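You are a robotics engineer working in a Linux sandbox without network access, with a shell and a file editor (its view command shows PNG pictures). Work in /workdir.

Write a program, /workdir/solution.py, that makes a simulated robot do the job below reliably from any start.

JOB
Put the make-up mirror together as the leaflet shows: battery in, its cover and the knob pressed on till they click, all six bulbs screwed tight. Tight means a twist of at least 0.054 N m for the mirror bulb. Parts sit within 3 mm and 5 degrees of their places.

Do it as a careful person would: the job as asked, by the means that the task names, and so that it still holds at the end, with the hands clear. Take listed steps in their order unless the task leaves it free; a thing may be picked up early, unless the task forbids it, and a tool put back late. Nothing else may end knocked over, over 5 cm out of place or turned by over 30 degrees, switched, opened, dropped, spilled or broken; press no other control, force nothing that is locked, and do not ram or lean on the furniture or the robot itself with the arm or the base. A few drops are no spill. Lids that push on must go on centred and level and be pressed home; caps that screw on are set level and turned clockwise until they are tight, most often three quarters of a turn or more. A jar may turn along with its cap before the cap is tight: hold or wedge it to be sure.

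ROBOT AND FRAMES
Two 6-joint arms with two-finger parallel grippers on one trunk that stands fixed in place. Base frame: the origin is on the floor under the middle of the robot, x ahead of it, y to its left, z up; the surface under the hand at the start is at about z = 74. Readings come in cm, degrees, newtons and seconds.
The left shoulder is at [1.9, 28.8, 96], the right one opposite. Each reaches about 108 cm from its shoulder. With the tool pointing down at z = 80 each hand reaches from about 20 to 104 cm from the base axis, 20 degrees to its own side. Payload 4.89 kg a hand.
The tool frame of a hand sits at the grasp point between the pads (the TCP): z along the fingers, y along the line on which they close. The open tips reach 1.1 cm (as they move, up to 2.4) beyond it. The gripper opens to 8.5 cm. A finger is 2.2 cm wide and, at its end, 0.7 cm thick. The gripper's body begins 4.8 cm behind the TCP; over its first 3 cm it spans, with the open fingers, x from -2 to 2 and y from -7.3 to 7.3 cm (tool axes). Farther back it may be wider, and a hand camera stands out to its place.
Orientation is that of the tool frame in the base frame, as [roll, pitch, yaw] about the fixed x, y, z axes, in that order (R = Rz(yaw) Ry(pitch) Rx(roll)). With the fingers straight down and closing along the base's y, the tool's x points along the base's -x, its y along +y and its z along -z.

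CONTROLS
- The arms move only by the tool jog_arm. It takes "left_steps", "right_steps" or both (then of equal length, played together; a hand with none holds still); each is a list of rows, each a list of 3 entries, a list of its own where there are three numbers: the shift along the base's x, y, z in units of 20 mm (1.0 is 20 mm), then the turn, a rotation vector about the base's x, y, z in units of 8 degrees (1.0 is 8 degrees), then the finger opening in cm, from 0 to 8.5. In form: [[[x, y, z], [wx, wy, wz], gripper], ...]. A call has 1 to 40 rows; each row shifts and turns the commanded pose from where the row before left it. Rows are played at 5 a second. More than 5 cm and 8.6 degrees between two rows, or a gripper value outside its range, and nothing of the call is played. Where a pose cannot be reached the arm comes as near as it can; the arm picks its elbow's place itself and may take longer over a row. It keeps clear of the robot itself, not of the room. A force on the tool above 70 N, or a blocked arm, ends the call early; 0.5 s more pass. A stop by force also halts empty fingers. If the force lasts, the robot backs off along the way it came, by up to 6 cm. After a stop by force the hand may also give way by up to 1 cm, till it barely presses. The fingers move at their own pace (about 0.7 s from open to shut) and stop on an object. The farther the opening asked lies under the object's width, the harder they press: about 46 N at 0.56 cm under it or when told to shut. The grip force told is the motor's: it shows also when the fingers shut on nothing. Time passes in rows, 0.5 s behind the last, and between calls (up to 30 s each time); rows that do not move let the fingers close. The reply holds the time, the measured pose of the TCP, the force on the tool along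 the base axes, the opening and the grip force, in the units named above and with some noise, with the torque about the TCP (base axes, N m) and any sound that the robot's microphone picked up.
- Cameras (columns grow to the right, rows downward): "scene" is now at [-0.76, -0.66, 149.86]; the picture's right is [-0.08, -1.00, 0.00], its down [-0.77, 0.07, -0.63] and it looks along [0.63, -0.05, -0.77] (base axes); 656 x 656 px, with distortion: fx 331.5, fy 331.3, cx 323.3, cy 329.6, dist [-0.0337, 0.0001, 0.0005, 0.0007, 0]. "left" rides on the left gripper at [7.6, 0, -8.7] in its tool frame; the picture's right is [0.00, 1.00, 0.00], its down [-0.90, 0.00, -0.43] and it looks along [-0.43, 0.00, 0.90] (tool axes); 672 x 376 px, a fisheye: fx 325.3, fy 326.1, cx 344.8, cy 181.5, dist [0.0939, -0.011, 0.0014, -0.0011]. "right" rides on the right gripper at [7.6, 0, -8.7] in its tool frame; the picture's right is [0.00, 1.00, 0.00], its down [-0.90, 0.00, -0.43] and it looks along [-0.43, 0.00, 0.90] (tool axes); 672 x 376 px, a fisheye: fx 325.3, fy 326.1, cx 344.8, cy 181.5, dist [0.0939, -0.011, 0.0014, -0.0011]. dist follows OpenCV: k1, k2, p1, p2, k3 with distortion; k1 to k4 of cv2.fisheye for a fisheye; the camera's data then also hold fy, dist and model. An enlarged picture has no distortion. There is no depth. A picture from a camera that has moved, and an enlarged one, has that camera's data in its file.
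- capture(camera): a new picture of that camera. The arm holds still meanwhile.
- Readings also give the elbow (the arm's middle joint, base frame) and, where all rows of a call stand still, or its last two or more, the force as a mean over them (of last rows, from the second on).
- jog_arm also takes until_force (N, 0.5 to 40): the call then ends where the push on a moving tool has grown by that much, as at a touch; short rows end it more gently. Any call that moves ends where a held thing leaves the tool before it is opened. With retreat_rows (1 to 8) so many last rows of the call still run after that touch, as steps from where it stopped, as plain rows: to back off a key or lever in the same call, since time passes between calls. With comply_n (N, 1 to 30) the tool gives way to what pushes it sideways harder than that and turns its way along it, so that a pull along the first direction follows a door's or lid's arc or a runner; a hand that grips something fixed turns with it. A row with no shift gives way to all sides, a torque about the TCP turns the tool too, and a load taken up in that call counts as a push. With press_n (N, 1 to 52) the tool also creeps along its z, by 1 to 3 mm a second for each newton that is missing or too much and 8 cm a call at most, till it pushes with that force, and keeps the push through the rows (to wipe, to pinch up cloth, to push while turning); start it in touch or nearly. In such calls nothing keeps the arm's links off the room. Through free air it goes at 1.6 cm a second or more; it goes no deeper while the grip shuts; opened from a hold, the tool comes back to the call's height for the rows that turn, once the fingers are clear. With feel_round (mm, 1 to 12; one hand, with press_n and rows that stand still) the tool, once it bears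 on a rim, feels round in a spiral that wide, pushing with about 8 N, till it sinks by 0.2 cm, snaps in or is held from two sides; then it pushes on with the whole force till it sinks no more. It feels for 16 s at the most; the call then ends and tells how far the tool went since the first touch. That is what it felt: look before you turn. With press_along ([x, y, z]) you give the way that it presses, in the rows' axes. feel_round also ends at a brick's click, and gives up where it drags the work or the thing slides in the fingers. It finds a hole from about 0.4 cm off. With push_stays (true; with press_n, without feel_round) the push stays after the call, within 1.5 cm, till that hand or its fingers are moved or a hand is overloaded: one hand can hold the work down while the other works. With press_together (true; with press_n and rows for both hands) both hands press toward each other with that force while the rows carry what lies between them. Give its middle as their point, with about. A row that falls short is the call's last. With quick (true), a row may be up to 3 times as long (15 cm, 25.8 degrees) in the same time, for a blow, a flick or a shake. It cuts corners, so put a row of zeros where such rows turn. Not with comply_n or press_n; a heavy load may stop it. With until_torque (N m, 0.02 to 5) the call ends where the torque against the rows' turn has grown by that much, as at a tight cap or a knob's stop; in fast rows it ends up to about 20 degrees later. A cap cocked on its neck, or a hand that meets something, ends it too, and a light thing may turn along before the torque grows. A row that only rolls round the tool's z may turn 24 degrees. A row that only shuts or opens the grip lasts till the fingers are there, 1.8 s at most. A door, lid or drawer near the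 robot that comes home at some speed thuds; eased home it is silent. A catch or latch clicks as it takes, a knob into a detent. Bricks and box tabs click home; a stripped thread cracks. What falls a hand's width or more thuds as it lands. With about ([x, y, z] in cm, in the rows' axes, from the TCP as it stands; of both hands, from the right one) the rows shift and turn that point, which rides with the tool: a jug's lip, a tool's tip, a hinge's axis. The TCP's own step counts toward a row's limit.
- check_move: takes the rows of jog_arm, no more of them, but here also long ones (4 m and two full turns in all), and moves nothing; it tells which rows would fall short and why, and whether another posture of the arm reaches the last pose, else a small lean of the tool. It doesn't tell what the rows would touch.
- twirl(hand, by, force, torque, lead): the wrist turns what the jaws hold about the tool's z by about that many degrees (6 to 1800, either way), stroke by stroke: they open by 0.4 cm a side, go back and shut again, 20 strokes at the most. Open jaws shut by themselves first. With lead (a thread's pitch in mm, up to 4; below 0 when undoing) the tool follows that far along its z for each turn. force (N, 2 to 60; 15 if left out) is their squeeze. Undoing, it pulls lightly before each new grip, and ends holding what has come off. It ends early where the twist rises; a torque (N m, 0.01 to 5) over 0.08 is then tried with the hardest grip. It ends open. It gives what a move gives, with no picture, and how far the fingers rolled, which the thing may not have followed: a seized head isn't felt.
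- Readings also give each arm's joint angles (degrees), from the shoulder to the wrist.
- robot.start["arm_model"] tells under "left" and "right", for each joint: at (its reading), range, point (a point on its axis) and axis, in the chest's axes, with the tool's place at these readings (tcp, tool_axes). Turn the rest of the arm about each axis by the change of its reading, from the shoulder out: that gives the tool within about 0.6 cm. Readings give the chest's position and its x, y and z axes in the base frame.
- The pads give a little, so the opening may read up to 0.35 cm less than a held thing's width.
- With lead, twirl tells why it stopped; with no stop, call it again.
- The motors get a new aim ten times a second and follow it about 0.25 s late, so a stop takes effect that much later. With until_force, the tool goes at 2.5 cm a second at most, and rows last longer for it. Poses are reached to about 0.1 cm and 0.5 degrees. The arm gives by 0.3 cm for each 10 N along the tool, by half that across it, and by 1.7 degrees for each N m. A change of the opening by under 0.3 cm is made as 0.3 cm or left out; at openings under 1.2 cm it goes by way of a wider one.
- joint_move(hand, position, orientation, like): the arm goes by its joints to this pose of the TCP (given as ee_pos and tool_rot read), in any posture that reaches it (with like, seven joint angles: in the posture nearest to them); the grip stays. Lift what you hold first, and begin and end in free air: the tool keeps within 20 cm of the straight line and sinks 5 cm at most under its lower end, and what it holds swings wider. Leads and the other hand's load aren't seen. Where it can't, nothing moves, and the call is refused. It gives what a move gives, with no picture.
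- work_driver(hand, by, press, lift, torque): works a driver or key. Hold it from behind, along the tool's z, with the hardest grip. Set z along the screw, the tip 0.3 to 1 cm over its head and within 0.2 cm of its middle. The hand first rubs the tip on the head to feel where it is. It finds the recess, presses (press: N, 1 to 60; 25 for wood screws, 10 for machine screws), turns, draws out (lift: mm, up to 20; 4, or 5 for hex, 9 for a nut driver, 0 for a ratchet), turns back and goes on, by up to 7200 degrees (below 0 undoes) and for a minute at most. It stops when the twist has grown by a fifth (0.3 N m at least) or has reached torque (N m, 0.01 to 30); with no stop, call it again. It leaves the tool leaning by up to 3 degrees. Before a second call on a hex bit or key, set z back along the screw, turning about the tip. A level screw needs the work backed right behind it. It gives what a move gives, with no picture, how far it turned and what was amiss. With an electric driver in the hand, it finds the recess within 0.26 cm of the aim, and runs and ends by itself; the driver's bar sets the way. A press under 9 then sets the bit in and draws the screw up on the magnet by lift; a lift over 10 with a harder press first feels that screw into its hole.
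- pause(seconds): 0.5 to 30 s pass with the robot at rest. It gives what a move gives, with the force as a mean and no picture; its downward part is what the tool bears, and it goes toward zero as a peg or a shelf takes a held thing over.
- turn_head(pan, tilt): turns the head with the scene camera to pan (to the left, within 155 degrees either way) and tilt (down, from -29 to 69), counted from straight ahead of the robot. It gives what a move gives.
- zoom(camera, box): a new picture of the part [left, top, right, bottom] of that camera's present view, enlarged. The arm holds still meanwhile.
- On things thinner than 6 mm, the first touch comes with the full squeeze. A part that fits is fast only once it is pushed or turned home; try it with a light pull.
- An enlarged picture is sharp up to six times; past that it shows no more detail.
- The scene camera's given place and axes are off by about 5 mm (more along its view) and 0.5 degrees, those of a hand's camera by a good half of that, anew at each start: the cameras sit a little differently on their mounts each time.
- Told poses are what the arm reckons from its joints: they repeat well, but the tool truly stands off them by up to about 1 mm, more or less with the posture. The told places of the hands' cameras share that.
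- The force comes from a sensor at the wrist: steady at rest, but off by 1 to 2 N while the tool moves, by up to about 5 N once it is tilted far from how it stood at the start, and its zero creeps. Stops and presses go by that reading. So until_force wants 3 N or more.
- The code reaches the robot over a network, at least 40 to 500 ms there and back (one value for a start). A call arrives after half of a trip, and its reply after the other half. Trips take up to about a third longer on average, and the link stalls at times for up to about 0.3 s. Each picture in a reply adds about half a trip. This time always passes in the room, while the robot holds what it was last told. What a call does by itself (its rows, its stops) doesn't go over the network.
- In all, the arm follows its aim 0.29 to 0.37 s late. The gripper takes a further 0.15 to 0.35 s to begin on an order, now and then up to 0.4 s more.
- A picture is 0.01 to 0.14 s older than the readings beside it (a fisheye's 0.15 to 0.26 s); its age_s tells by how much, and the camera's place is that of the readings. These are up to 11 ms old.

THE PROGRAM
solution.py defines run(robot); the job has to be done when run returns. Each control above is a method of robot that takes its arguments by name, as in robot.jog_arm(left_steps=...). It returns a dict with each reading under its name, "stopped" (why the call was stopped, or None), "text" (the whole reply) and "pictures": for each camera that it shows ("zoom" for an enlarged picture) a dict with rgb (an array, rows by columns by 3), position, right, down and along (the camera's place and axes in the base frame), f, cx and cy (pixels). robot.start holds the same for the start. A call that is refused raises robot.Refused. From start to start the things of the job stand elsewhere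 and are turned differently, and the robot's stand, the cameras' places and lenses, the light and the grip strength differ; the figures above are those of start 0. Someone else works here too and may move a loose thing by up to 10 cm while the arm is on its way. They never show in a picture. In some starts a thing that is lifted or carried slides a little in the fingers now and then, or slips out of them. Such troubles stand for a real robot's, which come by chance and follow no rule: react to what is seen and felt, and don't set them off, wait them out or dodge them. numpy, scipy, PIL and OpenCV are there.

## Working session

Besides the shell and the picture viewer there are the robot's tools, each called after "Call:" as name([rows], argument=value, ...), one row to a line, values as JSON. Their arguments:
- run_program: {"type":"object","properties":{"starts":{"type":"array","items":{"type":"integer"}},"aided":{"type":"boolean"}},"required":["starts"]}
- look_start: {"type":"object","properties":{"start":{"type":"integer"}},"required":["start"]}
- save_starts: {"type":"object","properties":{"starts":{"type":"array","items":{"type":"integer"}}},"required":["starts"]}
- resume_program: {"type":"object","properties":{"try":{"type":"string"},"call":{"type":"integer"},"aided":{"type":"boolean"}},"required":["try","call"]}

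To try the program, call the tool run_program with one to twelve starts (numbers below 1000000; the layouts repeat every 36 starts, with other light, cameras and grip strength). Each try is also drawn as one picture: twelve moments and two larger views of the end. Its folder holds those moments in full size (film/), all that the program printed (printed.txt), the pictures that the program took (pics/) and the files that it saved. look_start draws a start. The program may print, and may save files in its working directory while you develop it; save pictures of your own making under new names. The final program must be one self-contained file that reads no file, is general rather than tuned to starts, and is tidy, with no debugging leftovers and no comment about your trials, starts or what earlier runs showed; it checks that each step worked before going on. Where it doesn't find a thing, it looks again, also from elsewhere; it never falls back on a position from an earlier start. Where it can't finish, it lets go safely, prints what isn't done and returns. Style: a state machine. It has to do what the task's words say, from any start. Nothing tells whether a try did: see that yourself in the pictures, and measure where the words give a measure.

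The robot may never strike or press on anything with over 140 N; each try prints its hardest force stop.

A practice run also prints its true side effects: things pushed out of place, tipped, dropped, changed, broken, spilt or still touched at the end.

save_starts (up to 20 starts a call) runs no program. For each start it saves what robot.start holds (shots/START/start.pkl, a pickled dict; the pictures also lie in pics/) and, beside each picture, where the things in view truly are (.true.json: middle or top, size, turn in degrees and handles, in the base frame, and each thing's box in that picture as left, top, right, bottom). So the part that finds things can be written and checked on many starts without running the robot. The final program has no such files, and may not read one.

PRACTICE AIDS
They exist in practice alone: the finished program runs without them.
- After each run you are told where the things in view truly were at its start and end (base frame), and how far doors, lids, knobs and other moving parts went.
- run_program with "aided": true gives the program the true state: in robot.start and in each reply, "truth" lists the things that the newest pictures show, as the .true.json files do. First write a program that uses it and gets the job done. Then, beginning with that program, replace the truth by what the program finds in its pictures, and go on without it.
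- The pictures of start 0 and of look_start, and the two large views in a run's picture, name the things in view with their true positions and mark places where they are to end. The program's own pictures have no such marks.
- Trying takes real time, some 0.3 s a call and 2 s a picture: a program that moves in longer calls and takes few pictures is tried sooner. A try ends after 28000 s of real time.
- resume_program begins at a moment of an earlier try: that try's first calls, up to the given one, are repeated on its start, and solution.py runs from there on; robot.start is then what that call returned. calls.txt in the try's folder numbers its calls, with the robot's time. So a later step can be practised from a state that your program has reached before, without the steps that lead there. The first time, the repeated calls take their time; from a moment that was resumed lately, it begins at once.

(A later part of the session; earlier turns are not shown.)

View /workdir/v1.png

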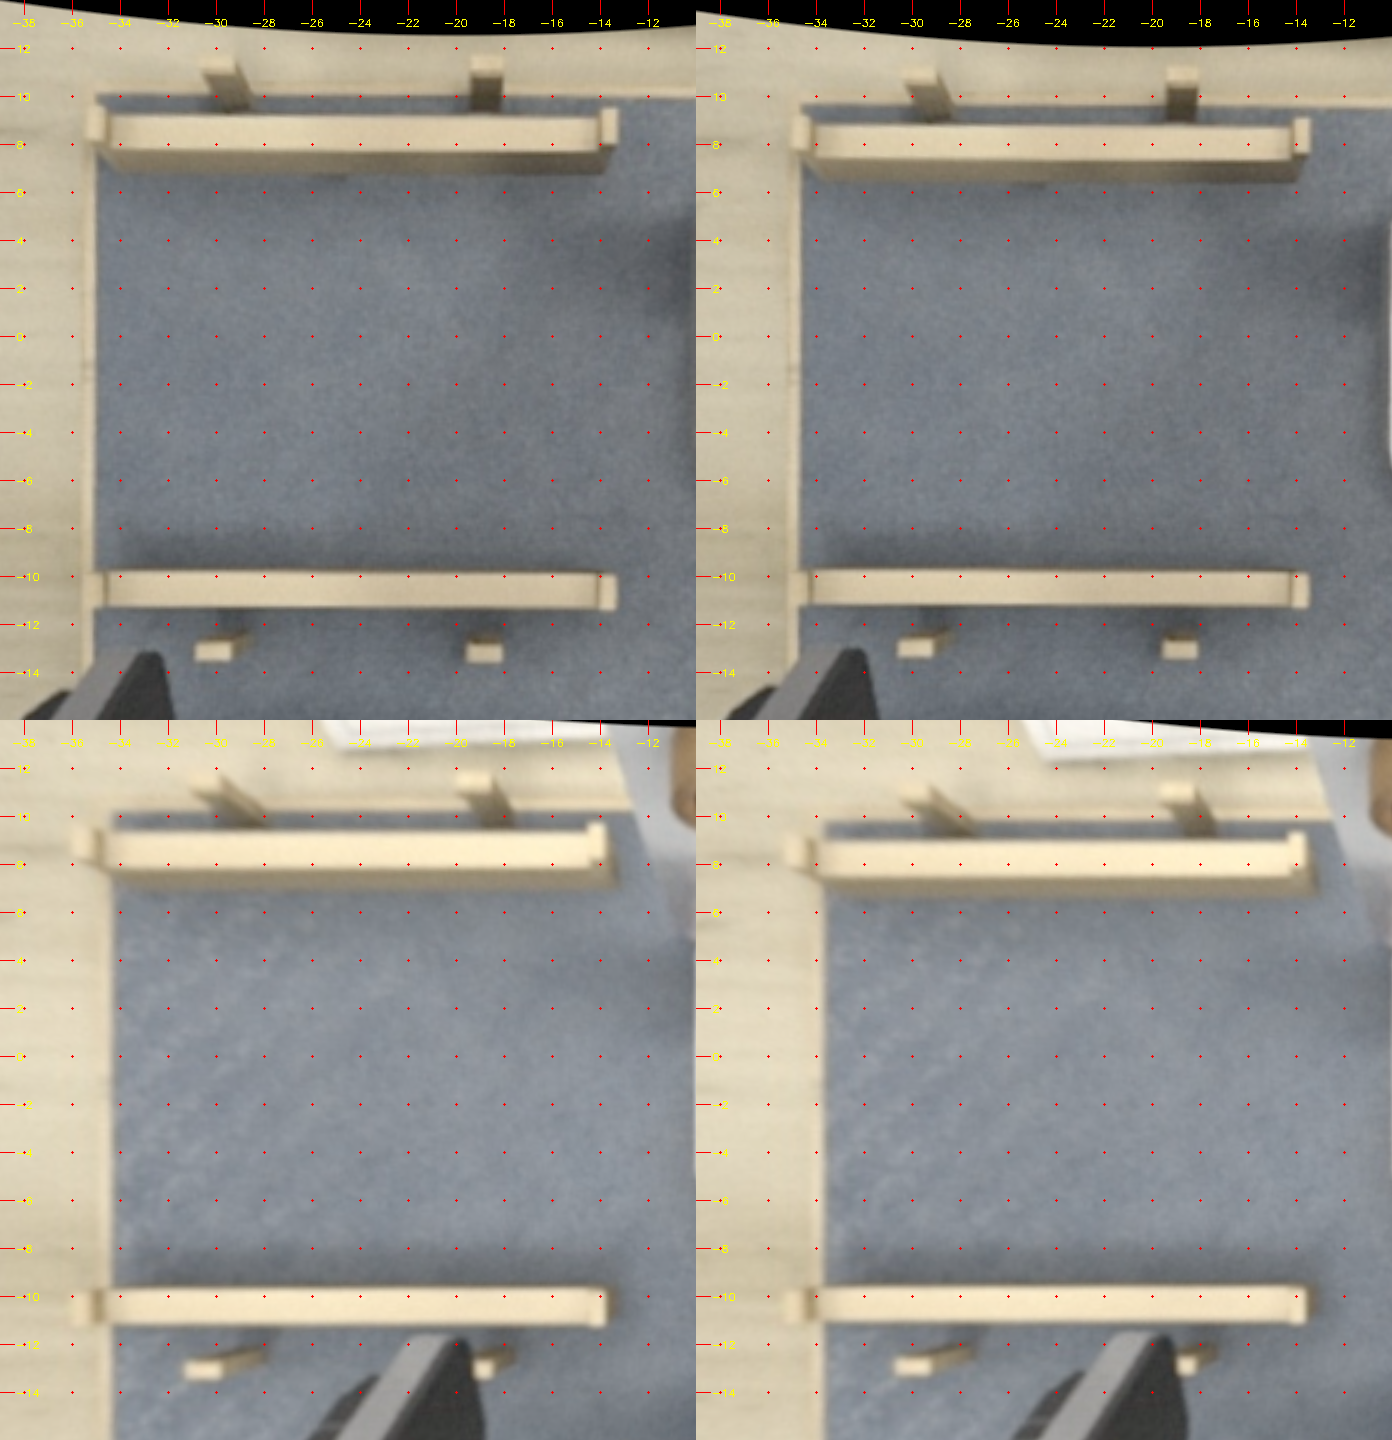

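```bash
cd /workdir && wc -l dev/src/*.py && cat dev/build.sh && cat dev/src/a_geom.py
```

```text
   352 dev/src/a_geom.py
   182 dev/src/b_kit.py
   301 dev/src/c_plan.py
   361 dev/src/d_see.py
   221 dev/src/da_find.py
   126 dev/src/e_arms.py
   597 dev/src/f_work.py
   215 dev/src/g_job.py
  2355 total
#!/bin/bash
cd /workdir
if [ "$1" = final ]; then cat dev/src/*.py | grep -v '# DEV$' > solution.py; else cat dev/src/*.py dev/note.py > solution.py; fi
python -m py_compile solution.py && wc -l solution.py
"""Puts the make-up mirror together: battery, cover, knob, frame and six bulbs.

Lengths are in cm, angles in degrees, poses are 4 x 4 matrices in the base frame.
"""
from copy import deepcopy
from dataclasses import dataclass, replace
from itertools import product

import cv2
import numpy as np
from scipy.sparse.csgraph import dijkstra
from scipy.spatial import ConvexHull
from scipy.spatial.transform import Rotation

HANDS = ('left', 'right')
OTHER = {'left': 'right', 'right': 'left'}
X, Y, Z = np.eye(3)


# ---------------------------------------------------------------- poses

def unit(v):
    v = np.asarray(v, float)
    return v / np.maximum(np.linalg.norm(v, axis=-1, keepdims=True), 1e-12)


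def motion(delta):
    """Pose from a shift and a rotation vector; takes one or many."""
    delta = np.asarray(delta, float)
    T = np.zeros(delta.shape[:-1] + (4, 4))
    T[..., :3, :3] = Rotation.from_rotvec(delta[..., 3:], degrees=True).as_matrix()
    T[..., :3, 3] = delta[..., :3]
    T[..., 3, 3] = 1
    return T


def shift(x, y, z):
    return motion([x, y, z, 0, 0, 0])


def turn(axis, angle):
    return motion(np.r_[0, 0, 0, np.multiply(axis, angle)])


def pose_of(point, z_axis, x_hint):
    z = unit(z_axis)
    x = unit(x_hint - z * np.dot(x_hint, z))
    T = shift(*point)
    T[:3, :3] = np.c_[x, np.cross(z, x), z]
    return T


def inverse(T):
    return np.linalg.inv(T)


def moved(T, points):
    """Points given in the frame T, in the frame that T is given in."""
    return np.asarray(points, float) @ np.swapaxes(T[..., :3, :3], -1, -2) + (
        T[:3, 3] if T.ndim == 2 else T[..., None, :3, 3])


def step_between(A, B):
    """Shift and rotation vector, along the base axes, that lead from A to B."""
    spin = Rotation.from_matrix(B[..., :3, :3] @ np.swapaxes(A[..., :3, :3], -1, -2))
    return np.concatenate([B[..., :3, 3] - A[..., :3, 3], spin.as_rotvec(degrees=True)], -1)


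def stepped(T, step):
    out = motion(step) @ shift(*-T[:3, 3]) @ T
    out[..., :3, 3] += T[:3, 3]
    return out


def distance(A, B):
    return float(np.linalg.norm(A[:3, 3] - B[:3, 3]))


def angle_between(u, v):
    return float(np.degrees(np.arccos(np.clip(unit(u) @ unit(v), -1, 1))))


# ---------------------------------------------------------------- the arms

SIDE = {'left': -1.0, 'right': 1.0}
SHOULDER = {'left': np.array([6.0, 42.0, 96.0]), 'right': np.array([6.0, -42.0, 96.0])}
UPPER_ARM, FOREARM, WRIST_OFFSET, WRIST_LINK, TOOL_LENGTH = 42.5, 39.2, 13.4, 10.0, 24.2
# The joints' ranges, less a margin at their ends and at the stretched elbow.
WORK_RANGE = np.array([[-130, 130], [-85, 106], [9, 157.5], [-60, 267], [-153, 153], [-168, 168]], float)
PLANNED_BEND = 14.0     # the least that plans leave of the elbow's bend, since things may lie a little farther off
PARKS = [np.array([a, -24.0, 82.0, 64.0, 90.0, a]) for a in (-20.0, 10.0, -55.0, 35.0)]


def arm_axes(hand, swing):
    """Directions along and across the plane in which the arm folds."""
    zero = np.zeros_like(swing)
    return (np.stack([np.cos(swing), SIDE[hand] * np.sin(swing), zero], -1),
            np.stack([-np.sin(swing), SIDE[hand] * np.cos(swing), zero], -1))


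def in_plane(ahead, pitch):
    return np.sin(pitch)[:, None] * ahead + np.cos(pitch)[:, None] * Z


def forward(hand, q):
    """Tool poses for rows of joint angles, and the two ends of each of the arm's links."""
    swing, lift, bend, nod, wag, roll = np.radians(np.atleast_2d(q)).T
    ahead, across = arm_axes(hand, swing)
    pitch = lift + bend - nod + np.pi / 2
    shoulder = np.broadcast_to(SHOULDER[hand], ahead.shape)
    elbow = shoulder + UPPER_ARM * in_plane(ahead, lift)
    wrist = elbow + FOREARM * in_plane(ahead, lift + bend)
    link = in_plane(ahead, pitch)
    knee = wrist + WRIST_OFFSET * across
    centre = knee + WRIST_LINK * link
    z = np.cos(wag)[:, None] * across + np.sin(wag)[:, None] * in_plane(ahead, pitch + np.pi / 2)
    x = -np.cos(roll)[:, None] * link - SIDE[hand] * np.sin(roll)[:, None] * np.cross(z, link)
    T = np.zeros((len(z), 4, 4))
    T[:, :3] = np.stack([x, np.cross(z, x), z, centre + TOOL_LENGTH * z], -1)
    T[:, 3, 3] = 1
    links = [(shoulder - 12 * Z, shoulder + 2 * Z),
             (shoulder + 3.8 * across, shoulder + 15.8 * across),
             (shoulder + 13.8 * across, elbow + 13.8 * across),
             (elbow + 2.7 * across, elbow + 14.7 * across),
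             (elbow + 0.7 * across, wrist + 0.7 * across),
             (wrist - 1.3 * across, wrist + 12.7 * across),
             (knee - link, centre + link),
             (centre - 2.7 * z, centre + 9 * z)]
    return T, links


def backward(hand, T, wrist_sign):
    """Joint angles for many tool poses with the wrist bent one way; NaN where out of reach."""
    T = np.reshape(T, (-1, 4, 4))
    z = T[:, :3, 2]
    centre = T[:, :3, 3] - TOOL_LENGTH * z - SHOULDER[hand]
    with np.errstate(invalid='ignore'):
        swing = (np.arctan2(SIDE[hand] * centre[:, 1], centre[:, 0])
                 - np.arcsin(WRIST_OFFSET / np.hypot(centre[:, 0], centre[:, 1])))
        ahead, across = arm_axes(hand, swing)
        wag = wrist_sign * np.arccos(np.clip((z * across).sum(1), -1, 1))
        pitch = np.arctan2(wrist_sign * (z * ahead).sum(1), wrist_sign * z[:, 2]) - np.pi / 2
        out = (centre * ahead).sum(1) - WRIST_LINK * np.sin(pitch)
        up = centre[:, 2] - WRIST_LINK * np.cos(pitch)
        bend = np.arccos((out ** 2 + up ** 2 - UPPER_ARM ** 2 - FOREARM ** 2) / (2 * UPPER_ARM * FOREARM))
    lift = np.arctan2(out, up) - np.arctan2(FOREARM * np.sin(bend), UPPER_ARM + FOREARM * np.cos(bend))
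    link = in_plane(ahead, pitch)
    x = T[:, :3, 0]
    roll = np.arctan2(-SIDE[hand] * (x * np.cross(z, link)).sum(1), -(x * link).sum(1))
    q = np.degrees(np.stack([swing, lift, bend, lift + bend + np.pi / 2 - pitch, wag, roll], -1))
    q[:, 3] = (q[:, 3] + 76) % 360 - 76
    return q


def workable(q):
    with np.errstate(invalid='ignore'):
        return ((q >= WORK_RANGE[:, 0]) & (q <= WORK_RANGE[:, 1])).all(-1)


def tip_reach(opening):
    """How far the fingertips stand out beyond the TCP."""
    return np.sqrt(5.75 ** 2 - (opening / 2 - 0.55) ** 2) - 3.3


LINK_RADII = (6.0, 6.0, 5.0, 5.5, 3.8, 4.0, 4.0, 4.0)
LINK_BALLS = (3, 3, 9, 3, 10, 4, 4, 4)
LINK_OF_BALL = np.repeat(np.arange(8), LINK_BALLS)
BALL_RADII = np.repeat(LINK_RADII, LINK_BALLS)
BALL_MARGINS = np.where(LINK_OF_BALL == 4, 2.6, 1.6)    # what the links keep clear around them
BALL_MARGINS[sum(LINK_BALLS[:5]) - 1] = 4.9             # the forearm's housing stands well out beyond the wrist


def link_balls(links):
    return np.concatenate([a[:, None] + np.linspace(0, 1, n)[:, None] * (b - a)[:, None]
                           for (a, b), n in zip(links, LINK_BALLS)], 1)


def gripper_balls(opening):
    """Balls (x, y, z, radius) in the tool frame that wrap fingers, body and camera."""
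    tip, pad = tip_reach(opening), opening / 2
    finger = [(x, pad + 0.56, tip - back, 0.52) for x in (-0.75, 0, 0.75) for back in (0.36, 1.2)]
    finger += [(x, pad + 0.8, tip - 2.3, 0.85) for x in (-0.5, 0.5)]
    finger += [(x, pad + 1.1, tip - 3.9, 1.25) for x in (-0.7, 0.7)]
    finger += [(0, pad + 2.3, tip - 4.3, 1.15), (0, pad / 2 + 4.15, tip / 2 - 5.65, 1.3),
               (0, 5.9, -7.0, 1.4), (0, 2.2, -7.0, 2.5), (-4.3, 1.0, -9.2, 1.8), (8.0, 0.9, -9.5, 2.5)]
    body = [(0, 0, -10.0, 4.35), (0, 0, -13.0, 4.35), (-4.3, 0, -11.0, 1.8),
            (7.6, 0, -11.0, 2.5), (5.2, 0, -12.0, 1.6)]
    finger = np.array(finger)
    return np.vstack([finger, finger * [1, -1, 1, 1], body])


# ---------------------------------------------------------------- keeping clear

def block(centre, size, radius=0.0):
    """A box with rounded edges: its pose, the half sizes of its core and the rounding."""
    return shift(*centre), np.maximum(np.divide(size, 2.0) - radius, 0), radius


def placed(T, blocks):
    return [(T @ pose, half, radius) for pose, half, radius in blocks]


def balls_of(blocks):
    """Balls that stand for blocks while they are carried."""
    balls = []
    for pose, half, radius in blocks:
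        grid = [np.linspace(-h, h, int(np.ceil(h / 1.6)) + 1) for h in half]
        balls += [(*point, radius + 0.1) for point in moved(pose, list(product(*grid)))]
    return np.array(balls)


def block_gaps(points, blocks):
    """Distance from each point to the nearest of the blocks."""
    flat = points.reshape(-1, 3).astype(np.float32)
    gaps = np.full(len(flat), np.inf, np.float32)
    for pose, half, radius in blocks:
        over = np.abs((flat - pose[:3, 3].astype(np.float32)) @ pose[:3, :3].astype(np.float32))
        over -= half.astype(np.float32)
        inside = np.minimum(np.maximum(np.maximum(over[:, 0], over[:, 1]), over[:, 2]), 0)
        np.maximum(over, 0, out=over)
        np.minimum(gaps, np.sqrt(np.einsum('ij,ij->i', over, over)) + inside - np.float32(radius), out=gaps)
    return gaps.reshape(points.shape[:-1])


def ball_gap(a, a_radii, b, b_radii):
    """Smallest gap between two sets of balls, for each row of the first."""
    squares = (a * a).sum(-1)[..., :, None] + (b * b).sum(-1)[..., None, :] - 2 * a @ np.swapaxes(b, -1, -2)
    return (np.sqrt(np.maximum(squares, 0)) - a_radii[:, None] - b_radii).min((-1, -2))


ROBOT_BLOCKS = [block((1.5, 0, 70), (29, 112, 19.6)), block((-9.5, 0, 115), (11, 11, 80), 5.5),
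                block((-5, 0, 152), (22, 22, 16), 6)] + [block((6, y, 80), (24, 24, 8)) for y in (-42, 42)]


class Space:
    """The room that one arm has, with the other arm standing still."""

    def __init__(self, hand, blocks, other_q, opening, load=()):
        self.hand, self.blocks = hand, ROBOT_BLOCKS + blocks
        self.tool = gripper_balls(opening)
        if load:
            balls = balls_of(load)
            balls[:, 3] += 0.06 * np.linalg.norm(balls[:, :3], axis=1)      # it may tilt between the pads
            self.tool = np.vstack([self.tool, balls])
        T, links = forward(OTHER[hand], other_q)
        gripper = gripper_balls(8.5)
        self.other = np.vstack([link_balls(links)[0], moved(T[0], gripper[:, :3])])
        self.other_radii = np.r_[BALL_RADII, gripper[:, 3]]

    def gaps(self, q):
        """Spare room at each row of joint angles; below zero the arm comes too close."""
        T, links = forward(self.hand, q)
        arm = link_balls(links)
        balls = np.concatenate([arm, moved(T, self.tool[:, :3])], 1)
        radii = np.r_[BALL_RADII, self.tool[:, 3]]
        link = np.r_[LINK_OF_BALL, np.full(len(self.tool), 8)]

        def own(near, far):
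            return ball_gap(balls[:, near], radii[near], balls[:, far], radii[far])

        free = link >= 2
        room = block_gaps(balls[:, free], self.blocks) - np.r_[BALL_RADII + BALL_MARGINS, self.tool[:, 3]][free]
        # The arm's own links are known exactly, so a little spare room between them counts as much.
        folded = np.minimum(own(link >= 5, link <= 2) - 3.3, own(link == 8, (link == 3) | (link == 4)) - 2.6)
        return np.min([room.min(1), np.maximum(folded, 3 * folded),
                       ball_gap(balls, radii, self.other, self.other_radii) - 3.5], 0)

    def rate(self, stations, wrist_sign, slack=0.0):
        """For sequences of tool poses (n, k, 4, 4): the least spare room, and the joint angles."""
        n, k = stations.shape[:2]
        q = backward(self.hand, stations, wrist_sign).reshape(n, k, 6)
        with np.errstate(invalid='ignore'):
            good = (workable(q) & (np.abs(q[..., 4]) > 7) & ((q[..., 2] > PLANNED_BEND) | (slack > 0))).all(1)
            good &= (np.abs(np.diff(q, axis=1)) < 60).all((1, 2))
        room = np.full(n, -np.inf)
        for i in range(k):
            if good.any():
                gaps = self.gaps(q[good, i]) + slack
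                room[good] = gaps if i == 0 else np.minimum(room[good], gaps)
                good &= room >= 0
        return room, q

    def route(self, start, goal):
        """Joint angles to pass through, in straight lines, from start to goal; None if there is no way."""
        ends = np.array([start, goal])
        end_room = np.minimum(self.gaps(ends) - 0.15, 1.0)
        if end_room[1] < -0.6:
            return None
        if self.line_is_free(start, goal, end_room):
            return ends
        rng = np.random.default_rng(0)
        for spread in (12, 28, 50):
            nodes = np.vstack([ends, self.waypoints(ends, spread, rng)])
            room = np.r_[end_room, np.ones(len(nodes) - 2)]
            tcp = forward(self.hand, nodes)[0][:, :3, 3]
            cost = (np.linalg.norm((nodes[:, None] - nodes) * [1, 1, 1, 0.5, 0.5, 0.3], axis=-1)
                    + np.linalg.norm(tcp[:, None] - tcp, axis=-1) + 4)
            known = set()
            for _ in range(400):
                length, before = dijkstra(cost, indices=1, return_predecessors=True)
                if not np.isfinite(length[0]):
                    break
                chain = [0]
                while chain[-1] != 1:
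                    chain.append(before[chain[-1]])
                for i, j in zip(chain, chain[1:]):
                    if (i, j) not in known and not self.line_is_free(nodes[i], nodes[j], room[[i, j]]):
                        cost[i, j] = cost[j, i] = np.inf
                        break
                    known.add((i, j))
                else:
                    return nodes[chain]
        return None

    def way_out(self, q, narrower):
        """The nearest joint angles above, behind or beside these that are free in a narrower space too, or None."""
        T = forward(self.hand, q)[0][0]
        homeward = unit((SHOULDER[self.hand] - T[:3, 3]) * (1, 1, 0))
        ways = sorted(product((0, 2, 4, 7, 11), (0, 3, 6), (0, 0.7), (0, 3.5, -3.5)),
                      key=lambda way: way[0] * (1 + way[2]) + way[1] + 3 * abs(way[3]))
        tools = np.array([shift(*(up * (Z + home * homeward))) @ T @ shift(aside, 0, -back)
                          for up, back, home, aside in ways])
        nodes = np.vstack([q, backward(self.hand, tools[1:], np.sign(q[4]))])
        nodes = nodes[workable(nodes)]
        nodes = nodes[np.abs(nodes - q).max(1) < 45]
        room = np.array([min(self.gaps(q)[0] - 0.15, 0.3), 0.3])
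        gaps = narrower.gaps(nodes) if len(nodes) else np.zeros(0)
        clear = [*nodes[gaps > 1.15], *nodes[(gaps > 0.3) & (gaps <= 1.15)]]
        return next((node for node in clear if self.line_is_free(q, node, room, 0.35)), None)

    def waypoints(self, ends, spread, rng):
        """Free postures above and behind the two ends, and around the line between them."""
        found = [PARKS[0]]
        for q, T in zip(ends, forward(self.hand, ends)[0]):
            near = [shift(0, 0, up) @ T @ shift(0, 0, -back) for up in (0, 4, 10, 22) for back in (0, 5, 12)]
            found += list(backward(self.hand, np.array(near[1:]), np.sign(q[4])))
        share = rng.uniform(0, 1, (120, 1)) + rng.normal(0, spread / 100, (120, 6))
        around = ends[0] + np.clip(share, 0, 1) * (ends[1] - ends[0])
        around += rng.normal(0, spread, (120, 6)) * [0.6, 0.5, 0.6, 1, 1, 1] - [0, spread / 3, 0, 0, 0, 0]
        nodes = np.vstack([found, around])
        nodes = nodes[workable(nodes)]
        nodes = nodes[np.abs(nodes[:, 4]) > 16]
        return nodes[self.gaps(nodes) > 1.2][:70]

    def line_is_free(self, a, b, end_room, most=1.0):
        travel = np.abs(b - a) @ [1.5, 1.4, 1.0, 0.5, 0.4, 0.25]
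        share = np.linspace(0, 1, int(travel / 2.0) + 3)
        # The room asked for grows from what the ends have to `most`.
        wanted = np.minimum(np.minimum(end_room[0] + 0.08 * travel * share,
                                       end_room[1] + 0.08 * travel * (1 - share)), most)
        q = a + share[:, None] * (b - a)
        return all((self.gaps(q[part]) >= wanted[part]).all() for part in (slice(2, None, 5), slice(None)))
```

```bash
cd /workdir && cat dev/src/b_kit.py dev/src/c_plan.py
```

```text
# ---------------------------------------------------------------- the kit
# Board: origin on its top under the foot, x to the right, y to the back.
# Foot: origin in the middle of its top face.  Frame: origin in the middle of its body, z out of the glass.
# Bulb: origin in the middle of the globe, z away from the thread.  Other parts: origin in their middle.

TABLE_Z, BOARD_Z = 74.0, 74.8
FOOT_SIZE, FOOT_HEIGHT = np.array([20.0, 13.5]), 1.6
BOARD_MIDDLE, BOARD_SIZE = np.array([-1.0, -4.0]), np.array([72.0, 32.0])
RINGS = [(x, y) for y in (6.5, -2.0) for x in (15.5, 23.0, 30.5)]
RING_HEIGHT = 1.4
SOCKETS = [(x, y) for y in (-7.8, 0.0, 7.8) for x in (-7.6, 7.6)]
SOCKET_MOUTH = 2.1
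GLOBE = 3.4     # across
BULB_CROWN, BULB_COLLAR, BULB_TIP = 2.05, 2.45, 3.65     # how far each is from the middle of the globe
SIZE = {'battery': (6.2, 3.2, 2.0), 'cover': (7.75, 4.7, 2.5), 'knob': (2.6, 2.6, 1.7)}
RESTING_HEIGHT = {'battery': 1.0, 'cover': 1.25, 'knob': 0.85, 'bulb': 1.7, 'frame': 0.9, 'foot': FOOT_HEIGHT}
FOOT_ON_BOARD = shift(0, 0, FOOT_HEIGHT)
FRAME_IN_CRADLE = shift(-24.5, -1.0, 3.3)
FRAME_ON_CRADLE = shift(-19.2, -3.5, 4.1)       # nearer to the foot, lying on the cradle's posts
SEAT = {'battery': shift(-4, -3, 1.2), 'cover': shift(-4, -3, 1.25), 'knob': shift(6, -3, 1.15),
        'frame': shift(0, 3.5, 18.5) @ turn(X, 90)}
LEAFLET_FACE = shift(0, -9.3, 0) @ turn(X, 60)
STEM_WIDTH = 4.0
LEANS = (0, 7, 14, 21)  # how far off its axis a standing bulb may be taken
LOOK_BACK = 5.5         # how far behind a grasp the hand stops to look

BLOCKS = {
    'board': [block((*BOARD_MIDDLE, -5), (*BOARD_SIZE, 10)), block((0, 0, -10.8), (400, 400, 20)),
              block((0, 70, 60), (400, 44, 200)), block((-90, 40, 60), (50, 140, 200)),
              block((-24.5, -1, 1.6), (23, 22, 3.2))]
    + [block((-24.5 + x, -13.1, 1.6), (1.6, 1.2, 3.2)) for x in (-5.3, 5.3)]
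    + [block((x, y, 0), (2.5, 2.5, 2 * RING_HEIGHT + 0.3), 0.9) for x, y in RINGS],
    'foot': [block((0, 0, -0.8), (*FOOT_SIZE, FOOT_HEIGHT), 0.6), block((0, 3.5, 1.8), (5.3, 3.0, 3.6)),
             block((-4, -3, 0.4), (7, 3.9, 0.8)), block((6, -3, 0.5), (0.6, 0.6, 1.0))],
    'frame': [block((0, 0, 0), (20, 23, 1.8), 0.3), block((0, -15, 0), (STEM_WIDTH, 7, 1.8))]
    + [block((x, y, 1.3), (2.4, 2.4, 1.6), 0.8) for x, y in SOCKETS],
    'leaflet': placed(LEAFLET_FACE, [block((0, 14.85, -1.4), (42.8, 30.2, 3.2)), block((0, 10, -4), (42.8, 20, 8))])
    + [block((0, 6, 10), (42.8, 8, 20)), block((0, 7, 13.2), (42.8, 3.4, 26.5))],
    'battery': [block((0, 0, 0), SIZE['battery'], 0.2)],
    'cover': [block((0, 0, 0), SIZE['cover'], 0.2)],
    'knob': [block((0, 0, 0), SIZE['knob'], 0.7)],
    'bulb': [block((0, 0, 0), (3.4, 3.4, 4.2), 1.7), block((0, 0, -2.0), (1.9, 1.9, 1.9), 0.95),
             block((0, 0, -3.0), (1.3, 1.3, 1.3), 0.65)],
}
# Ways of turning a part that leave it the same.
SAME = {'battery': [turn(Z, a) for a in (0, 180)], 'cover': [turn(Z, a) for a in (0, 180)],
        'knob': [turn(Z, a) for a in range(0, 360, 20)], 'bulb': [turn(Z, a) for a in range(0, 360, 15)],
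        'frame': [np.eye(4)], 'foot': [np.eye(4)]}
UPRIGHT, UPSIDE_DOWN, ON_A_SIDE = [np.eye(4)], [turn(X, 180)], [turn(axis, a) for axis in (X, Y) for a in (90, -90)]


@dataclass(eq=False)
class Thing:
    kind: str
    pose: np.ndarray
    place: object = None    # None while loose, else 'seat', ('ring', index) or ('socket', index)
    fast: bool = False      # clicked home or screwed tight
    lost: bool = False      # no longer where its pose says


def lying(kind, way):
    """Pose over the ground of battery, cover or knob when turned that way."""
    return shift(0, 0, np.abs(way[2, :3]) @ SIZE[kind] / 2) @ way


def tumbled(kind, pose):
    """Whether battery, cover or knob lies on its side or upside down."""
    return kind in SIZE and pose[2, 2] < 0.5


@dataclass
class Grasp:
    tool: np.ndarray        # the tool's pose in the part's frame
    width: float
    dislike: float
    look: np.ndarray = None     # the tool's pose for a last look at the part

    def __post_init__(self):
        if self.look is None:
            self.look = self.tool @ shift(0, 0, -LOOK_BACK)


def pinch(point, down, across, tilt, width, beyond, dislike):
    """Pads closing along `across` on `point`, the tips `beyond` it, the fingers tilted off `down`."""
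    tool = pose_of(point, down, np.cross(across, down)) @ turn(Y, tilt)
    return Grasp(tool @ shift(0, 0, beyond - tip_reach(width)), width, dislike)


def flat_grasps(kind, tips_above_bottom, sides):
    """Grasps from above that leave the part's lower rim free."""
    grasps = []
    for (across, width, dislike), tilt, higher in product(sides, (0, -12, 12, -25, 25), (0, 0.35)):
        lowest = tips_above_bottom + higher - SIZE[kind][2] / 2
        point = (0, 0, lowest + 1.1 * abs(np.sin(np.radians(tilt))))
        grasps.append(pinch(point, -Z, across, tilt, width, 0, dislike + abs(tilt) / 30 + 2 * higher))
    return grasps


def tumbled_grasps(kind, pose, slants=(45, -45, 55, -35)):
    """Grasps from above; from the slanting ones the hand can give a part a quarter turn about the line of its pads."""
    grasps = []
    for across, slant, higher, nearer in product((X, -X, Y, -Y), slants, (0, 0.5), (0, 0.5)):
        if abs(across @ pose[2, :3]) < 0.5:
            width, up = abs(across @ SIZE[kind]), unit(pose[2, :3] - across * (across @ pose[2, :3]))
            point = higher * up + nearer * np.sign(slant) * np.cross(across, up)
            grasps.append(pinch(point, -up, across, slant, width, 0.6, 3 * (higher + nearer) + width / 4))
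    return grasps


def lying_bulb_grasps(bulb):
    """Grasps of the globe from above; those slanting toward the thread can stand the bulb up."""
    side = unit(np.cross(bulb[2, :3], Z))
    grasps = []
    for slant, lean, beyond in product((40, 32, 48, 56, 64, 90, 115), (0, -15, 15, -30, 30), (1.0, 0.65)):
        across = turn(Z, lean)[:3, :3] @ side
        dislike = abs(slant - 42) / 40 + abs(lean) / 30 + (1 - beyond)
        grasps.append(pinch((0, 0, 0), -Z, across, -slant, GLOBE, beyond, dislike))
        if slant > 50:
            grasps.append(pinch((0, 0, 0), -Z, -across, slant, GLOBE, beyond, dislike + 2))
    return grasps


def awkward_bulb_grasps(bulb):
    """Grasps that only serve to get a lying bulb out of a tight spot: askew on the globe, or end to end."""
    up = bulb[2, :3]
    side, grasps = unit(np.cross(up, Z)), []
    for way, tilt, lean, beyond in product((1, -1), (0, -20, 20, -40, 40), (0, -12, 12, -24, 24), (0.8, 0.45)):
        dislike = 4 + abs(tilt) / 40 + abs(lean) / 30 + 3 * (1 - beyond)
        for skew in (0, -20, 20, -38, 38):
            across = turn(up, skew)[:3, :3] @ (turn(Z, lean)[:3, :3] @ side)
            down = unit(-up + across * (up @ across))
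            grasps.append(pinch((0, 0, 0), down, way * across, tilt, GLOBE, beyond, dislike + abs(skew) / 20))
        if lean == 0:
            grasps.append(pinch((0, 0, (BULB_CROWN - BULB_TIP) / 2), unit(-up * (1, 1, 0)), way * Z, tilt,
                                BULB_CROWN + BULB_TIP, beyond + 0.2, dislike + 2))
    return grasps


def stem_grasps(tilts, depths):
    """Grasps of the frame; it is held best with the stem in the middle of the pads."""
    grasps = []
    for tilt, beyond in product(tilts, depths):
        point = (0, -13.05 - abs(tilt) / 60, 0)
        grasp = pinch(point, -Z, X, -tilt, STEM_WIDTH, beyond, abs(tilt - 15) / 20 + 2 * (2.05 - beyond))
        grasp.look = pinch(point, -Z, X, max(8, -tilt), STEM_WIDTH, beyond, 0).look
        grasps.append(grasp)
    return grasps


def makeshift_grasps(thing):
    """Grasps that only serve to bring a thing to where it can be taken properly."""
    if thing.kind == 'frame':
        return stem_grasps((10, 0, -10, -20, -30), (2.05, 1.3, 0.35))
    if tumbled(thing.kind, thing.pose):
        return tumbled_grasps(thing.kind, thing.pose, (0, 20, -20))
    if thing.kind == 'cover':
        return flat_grasps('cover', 1.5, [(way * axis, SIZE['cover'] @ axis, 0) for way in (1, -1) for axis in (X, Y)])
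    return awkward_bulb_grasps(thing.pose) if thing.kind == 'bulb' and thing.place is None else []


def grasps_for(kind, pose):
    if tumbled(kind, pose):
        return tumbled_grasps(kind, pose)
    if kind == 'battery':
        return flat_grasps(kind, 1.05, [(Y, 3.2, 0), (-Y, 3.2, 0), (X, 6.2, 1), (-X, 6.2, 1)])
    if kind == 'cover':
        return flat_grasps(kind, 1.05, [(Y, 4.7, 0), (-Y, 4.7, 0)])
    if kind == 'knob':
        return flat_grasps(kind, 0.45, [(T[:3, 0], 2.6, 0) for T in SAME[kind]])
    if kind == 'frame':
        return stem_grasps((15, 20, 25, 10, 5), (2.05,)) + stem_grasps((5, 2.5, 0), (0.35,))
    if kind == 'foot':
        return [pinch((0, 3.5, 2.6), -Z, way * across, tilt, width, 1.9, abs(tilt) / 30 + dislike)
                for (across, width, dislike), way, tilt in product([(Y, 3.0, 0), (X, 5.3, 1)], (1, -1), (0, -15, 15))]
    if pose[2, 2] > 0.9:
        return [pinch((0, 0, 0), -Z, T[:3, 1], -lean, GLOBE, 2.0, lean / 5) for lean in LEANS for T in SAME[kind]]
    return lying_bulb_grasps(pose)


AXIAL_GRASP = pinch((0, 0, 0), -Z, Y, 0, GLOBE, 2.0, 0).tool


# ---------------------------------------------------------------- choosing arm, grasp and posture

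JAW_PLAY = 1.1          # how much wider than a part the jaws open
LIFT = 2.5
BACK_OFF = 3.5          # how far the open jaws draw back from a part
SLACK = 0.2             # how much of the planned room may be lost to what the close look shows
FRAME_DROPS = (0.3, 0.9, 1.5)   # heights over its seat at which the frame may be let go
STROKE_STEP = 15.0
TWIRL_ROOM = 120.0      # the least turn that the wrist needs to twirl
FRAME_SWAYS = motion([(0, 0, 0.6, 2, 1, 0), (0, 0, 0.6, -2, -1, 0), (0, 0, -0.6, 0, 0, 0)])
FOOT_SHIFTS = [(0, 4.2), (2, 3.7), (-2, 3.7), (3.5, 2.3), (4.2, 0), (-4.2, 0), (0, -4.2), (0, 2), (0, 0)]
FOOT_ASIDE = [(3, -3), (0, -4.2), (4.2, 0), (-3, -3)]     # away from a bulb that lies behind it
FOOT_TURNS = (0, 10, -10, 24, -24, 40, -40, 55, -55)
UNSEEN_TABLE = block((90, 0, 52), (140, 300, 100))


@dataclass
class Goal:
    """Where a part is to be let go, in the frame of the thing that takes it, and how far above that it hovers."""
    base: Thing
    offset: np.ndarray
    place: object = None
    hover: float = 2.0
    dislike: float = 0.0
    back_off: float = BACK_OFF

    @property
    def pose(self):
        return self.base.pose @ self.offset


@dataclass
class Transfer:
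    hand: str
    park: np.ndarray    # joint angles of the other arm
    grasp: Grasp
    sign: float         # the way that the wrist is bent
    goal: Goal
    cost: float


@dataclass
class Stroke:
    hand: str
    park: np.ndarray
    sign: float
    start: float        # the bulb's clockwise angle in its socket when the turn begins
    length: float


def opening_for(width):
    return min(width + JAW_PLAY, 8.5)


def pick_stations(source, grasps):
    return source @ np.array([[grasp.tool, grasp.tool @ shift(0, 0, -2.5), grasp.look] for grasp in grasps])


def put_stations(goals, tools):
    """Where the hand lets go, hovers and backs off to, for goals and the tool's poses in the part's frame."""
    tools = np.array([goal.pose for goal in goals]) @ tools
    raised = motion([(0, 0, goal.hover, 0, 0, 0) for goal in goals]) @ tools
    return np.stack([tools, raised, tools @ motion([(0, 0, -goal.back_off, 0, 0, 0) for goal in goals])], 1)


def in_socket(frame, index, depth=BULB_TIP - BULB_COLLAR):
    """Pose of a bulb whose tip is that deep in a socket; by default right home."""
    return frame @ shift(*SOCKETS[index], SOCKET_MOUTH + BULB_TIP - depth)


def strain(room, sign, q):
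    """How little a posture is liked: for lack of room, a flipped wrist or a stretched elbow."""
    cost = 3 * np.clip(0.4 - room, 0, 0.4) + 0.3 * (sign < 0) + np.clip(40 - np.nan_to_num(q[:, 2]), 0, 40) / 30
    return np.where(room >= 0, cost, np.inf)


def effort(q, other_q):
    return np.nan_to_num(np.abs(q - other_q)) @ np.array([3, 3, 3, 2, 2, 1.5]) / 1000


def postures(space, stations, slack=0.0):
    """Cost, wrist sign and first joint angles for each sequence of tool poses."""
    room, q = space.rate(stations, 1.0, slack)
    sign = np.ones(len(room))
    rest = np.flatnonzero(room < 0)
    if len(rest):
        room[rest], q[rest] = space.rate(stations[rest], -1.0, slack)
        sign[rest] = -1
    return strain(room, sign, q[:, 0]), sign, q[:, 0]


class Scene:
    """What is known of the things on the table, and what the arms can do among them."""

    def __init__(self):
        self.things = []
        self.snags = []     # points at which the fingers met something on their way to a part

    def every(self, kind):
        return [thing for thing in self.things if thing.kind == kind]

    def one(self, kind):
        return next(iter(self.every(kind)), None)

    def at(self, place):
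        return next((thing for thing in self.things if thing.place == place), None)

    def lying_bulbs(self):
        return [bulb for bulb in self.every('bulb') if bulb.place is None]

    def riders(self, thing):
        """The parts that are mounted on a thing and go where it goes."""
        bulbs = [bulb for bulb in self.every('bulb') if bulb.place and bulb.place[0] == 'socket']
        seated = [part for part in self.things if part.place == 'seat']
        return {'frame': bulbs, 'foot': seated + bulbs}.get(thing.kind, [])

    def update(self, thing, pose):
        for rider in self.riders(thing):
            rider.pose = pose @ inverse(thing.pose) @ rider.pose
        thing.pose, thing.lost = pose, False

    def blocks(self, *without):
        without = [*without, *(rider for thing in without if thing for rider in self.riders(thing))]
        return [b for thing in self.things if thing not in without for b in placed(thing.pose, BLOCKS[thing.kind])]

    def blockers(self, *without):
        return [(thing.pose, SHAPE[thing.kind]) for thing in self.things if thing not in without]

    def clutter(self):
        """A block over the table in which something may lie that is not known."""
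        board = self.one('board')
        return placed(board.pose, [block((0, 0, 0), (130, 70, 12.4))]) if board else [UNSEEN_TABLE]

    def ground_under(self, points):
        """Height of the foot, the board or the table under points."""
        on_foot, on_board = (moved(inverse(self.one(kind).pose), points)[..., :2] for kind in ('foot', 'board'))
        return np.select([(np.abs(on_foot) < FOOT_SIZE / 2).all(-1),
                          (np.abs(on_board - BOARD_MIDDLE) < BOARD_SIZE / 2).all(-1)],
                         [BOARD_Z + FOOT_HEIGHT, BOARD_Z], TABLE_Z)

    def supports(self, kind):
        """The things into or onto which a loose part of this kind may have sunk."""
        return [self.one('board')] + [self.one('foot')] * (kind in SEAT)

    def has_room(self, kind, pose, gap, *without):
        balls = balls_of(placed(pose, BLOCKS[kind]))
        return (block_gaps(balls[:, :3], self.blocks(*without)) - balls[:, 3]).min() > gap

    # -- goals

    def ring_pose(self, index):
        return self.one('board').pose @ shift(*RINGS[index], RING_HEIGHT + BULB_COLLAR)

    def free_rings(self, bulb):
        return [i for i in range(len(RINGS)) if self.has_room('bulb', self.ring_pose(i), 0.2, self.one('board'), bulb)]

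    def ring_goals(self, rings):
        return [Goal(self.one('board'), shift(*RINGS[i], RING_HEIGHT + BULB_COLLAR) @ T, ('ring', i), 2.2)
                for i in rings for T in SAME['bulb']]

    def standing_goals(self, bulb):
        return self.ring_goals(self.free_rings(bulb))

    def seat_goals(self, kind):
        foot = self.one('foot')
        if kind == 'frame':
            return [Goal(foot, shift(0, 0, drop) @ SEAT[kind], 'seat', 4.9 - drop, drop, 4.5) for drop in FRAME_DROPS]
        return [Goal(foot, SEAT[kind] @ T, 'seat', 2.4) for T in SAME[kind]]

    def resting_goals(self, thing, ways=None):
        """Free level places on the board and the table, the nearest first, with the part headed in all directions.

        Battery, cover and knob lie there in any of the given ways, by default as they do now.
        """
        board = self.one('board')
        if thing.kind == 'frame':
            return [Goal(board, FRAME_IN_CRADLE, hover=3.0), Goal(board, FRAME_ON_CRADLE, dislike=0.2)]
        if thing.kind == 'foot':
            return [Goal(board, FOOT_ON_BOARD)]
        if thing.kind == 'bulb':        # it lies level, or tilted with its thread on the ground
            tilt = angle_between(thing.pose[:3, 2], Z)
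            rest = shift(0, 0, 0.12) @ turn(X, tilt) if 60 < tilt < 80 else turn(X, 90)
            rests = [shift(0, 0, RESTING_HEIGHT['bulb']) @ rest
                     @ turn(Z, 90 - np.degrees(np.arctan2(thing.pose[2, 1], thing.pose[2, 0])))]
        else:
            present = max(UPRIGHT + UPSIDE_DOWN + ON_A_SIDE, key=lambda way: way[2, :3] @ thing.pose[2, :3])
            rests = [lying(thing.kind, way) for way in ways or [present]]
        spots = [(x, y, 0) for x in range(-10, 31, 8) for y in (-16, -13)]
        spots += [(x, y, TABLE_Z - BOARD_Z) for x in (42, 48) for y in range(-12, 19, 7)]
        offsets = [shift(*spot) @ turn(Z, angle) @ rest
                   for spot, angle, rest in product(spots, range(0, 360, 45), rests)]
        goals = [Goal(board, offset) for offset in offsets
                 if self.has_room(thing.kind, shift(0, 0, 1) @ board.pose @ offset, 0.5, thing)]
        return sorted(goals, key=lambda goal: distance(goal.pose, thing.pose))

    def righting_goals(self, thing):
        """Resting places at which a tumbled part is a quarter turn nearer to upright."""
        return self.resting_goals(thing, ON_A_SIDE if thing.pose[2, 2] < -0.5 else UPRIGHT)[:128]

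    # -- plans

    def transfer(self, thing, goals, hands=HANDS, parks=PARKS[:1], source=None, grasps=None):
        """The best way for one hand to take a thing to one of the goals, or None."""
        source = thing.pose if source is None else source
        grasps = (grasps or grasps_for(thing.kind, source)) if goals else []
        blocks, best = self.blocks(thing), None
        wary = 0.15 * sum(np.linalg.norm(snag - source[:3, 3]) < 2.5 for snag in self.snags)
        for park, hand, width in product(parks, hands, sorted({grasp.width for grasp in grasps})):
            if best and park is not best.park:
                break
            group = [grasp for grasp in grasps if grasp.width == width]
            space = Space(hand, blocks, park, opening_for(width))
            cost, sign, q = postures(space, pick_stations(source, group), -wary)
            cost += [grasp.dislike for grasp in group]
            order = [i for i in np.argsort(cost) if np.isfinite(cost[i])]
            for first in range(0, len(order), 6):
                if best and best.cost < cost[order[first]] + 0.3:
                    break
                index, ends = map(list, zip(*product(order[first:first + 6], goals)))
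                total, _, put_q = postures(space, put_stations(ends, np.array([group[i].tool for i in index])))
                total += cost[index] + [goal.dislike for goal in ends] + effort(put_q, q[index])
                k = int(np.argmin(total))
                if np.isfinite(total[k]) and (best is None or total[k] < best.cost):
                    best = Transfer(hand, park, group[index[k]], sign[index[k]], ends[k], total[k])
        return best

    def relay(self, thing, goals):
        """A transfer to a resting place from which the thing can be taken to one of the goals, or None."""
        places = [goal for goal in self.resting_goals(thing) if distance(goal.pose, thing.pose) > 1]
        choices = [grasps for grasps in (grasps_for(thing.kind, thing.pose), makeshift_grasps(thing))
                   if grasps and self.transfer(thing, [Goal(thing, np.eye(4), hover=LIFT)], grasps=grasps)]
        for grasps, first in product(choices, range(0, len(places), 16)):
            batch = places[first:first + 16]
            while step := self.transfer(thing, batch, grasps=grasps):
                if self.transfer(thing, goals, source=step.goal.pose):
                    return step
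                batch = [goal for goal in batch if goal is not step.goal]
        return None

    def stroke(self, frame, index, hand, park, tool, held=None, slack=0.0):
        """The longest clockwise turn that a hand can give a bulb at a socket of the frame so placed.

        `tool` is the tool's pose in the bulb's frame.
        """
        bulbs = [b for i in range(len(SOCKETS)) if i != index for b in placed(in_socket(frame, i), BLOCKS['bulb'])]
        blocks = self.blocks(self.one('frame'), held) + placed(frame, BLOCKS['frame']) + bulbs
        space = Space(hand, blocks, park, opening_for(GLOBE))
        angles = np.arange(0, 720, STROKE_STEP)
        rolled = motion([(0, 0, 0, 0, 0, -angle) for angle in angles]) @ tool
        stations = np.stack([in_socket(frame, index, depth) @ rolled for depth in (-1.5, 1.2)], 1)
        best = Stroke(hand, park, 1.0, 0.0, 0.0)
        for sign in (1.0, -1.0):
            room, q = space.rate(stations, sign, slack)
            joined = (room[1:] >= 0) & (room[:-1] >= 0) & (np.abs(np.diff(q[:, 0], axis=0)).max(1) < 2 * STROKE_STEP)
            run = max(np.split(angles, np.flatnonzero(~joined) + 1), key=len)
            if run[-1] - run[0] > best.length:
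                best = Stroke(hand, park, sign, run[0], run[-1] - run[0])
        return best

    def screwing(self, frame, index, hands=HANDS):
        """The hand and posture with the most room to twirl a bulb in that socket, or None."""
        for park in PARKS:
            best = max((self.stroke(frame, index, hand, park, AXIAL_GRASP) for hand in hands), key=lambda s: s.length)
            if best.length >= TWIRL_ROOM:
                return best
        return None

    def can_move(self, thing, goals):
        return bool(self.transfer(thing, goals, parks=PARKS) or self.relay(thing, goals))

    def suits_the_arms(self, sways):
        """Whether the frame can be stood in the foot, and all its sockets got at however it sways."""
        standing = self.one('foot').pose @ SEAT['frame']
        return (all(self.screwing(standing @ sway, index) for sway in sways for index in range(len(SOCKETS)))
                and self.can_move(self.one('frame'), self.seat_goals('frame')))

    def frees_a_bulb(self):
        return any(self.can_move(bulb, self.standing_goals(bulb)) for bulb in self.lying_bulbs())

    def foot_place(self, turns, shifts, wanted):
        """The first of these places for the foot that gives a scene as wanted, or None."""
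        board, foot = self.one('board'), self.one('foot')
        for angle, (x, y) in product(turns, shifts):
            goal, trial = Goal(board, FOOT_ON_BOARD @ shift(x, y, 0) @ turn(Z, angle)), deepcopy(self)
            trial.update(trial.one('foot'), goal.pose)
            if (np.abs(step_between(foot.pose, goal.pose)).max() > 1
                    and self.has_room('foot', shift(0, 0, 0.8) @ goal.pose, 0.2, foot)
                    and wanted(trial) and self.transfer(foot, [goal], parks=PARKS)):
                return goal
        return None

    def better_foot_place(self):
        """The nearest place for the foot that suits the arms; None if its own does, or none does."""
        for sways in (FRAME_SWAYS, [np.eye(4)]):
            if self.suits_the_arms(sways):
                break
            if goal := self.foot_place(FOOT_TURNS, FOOT_SHIFTS, lambda trial: trial.suits_the_arms(sways)):
                return goal
        return None
```

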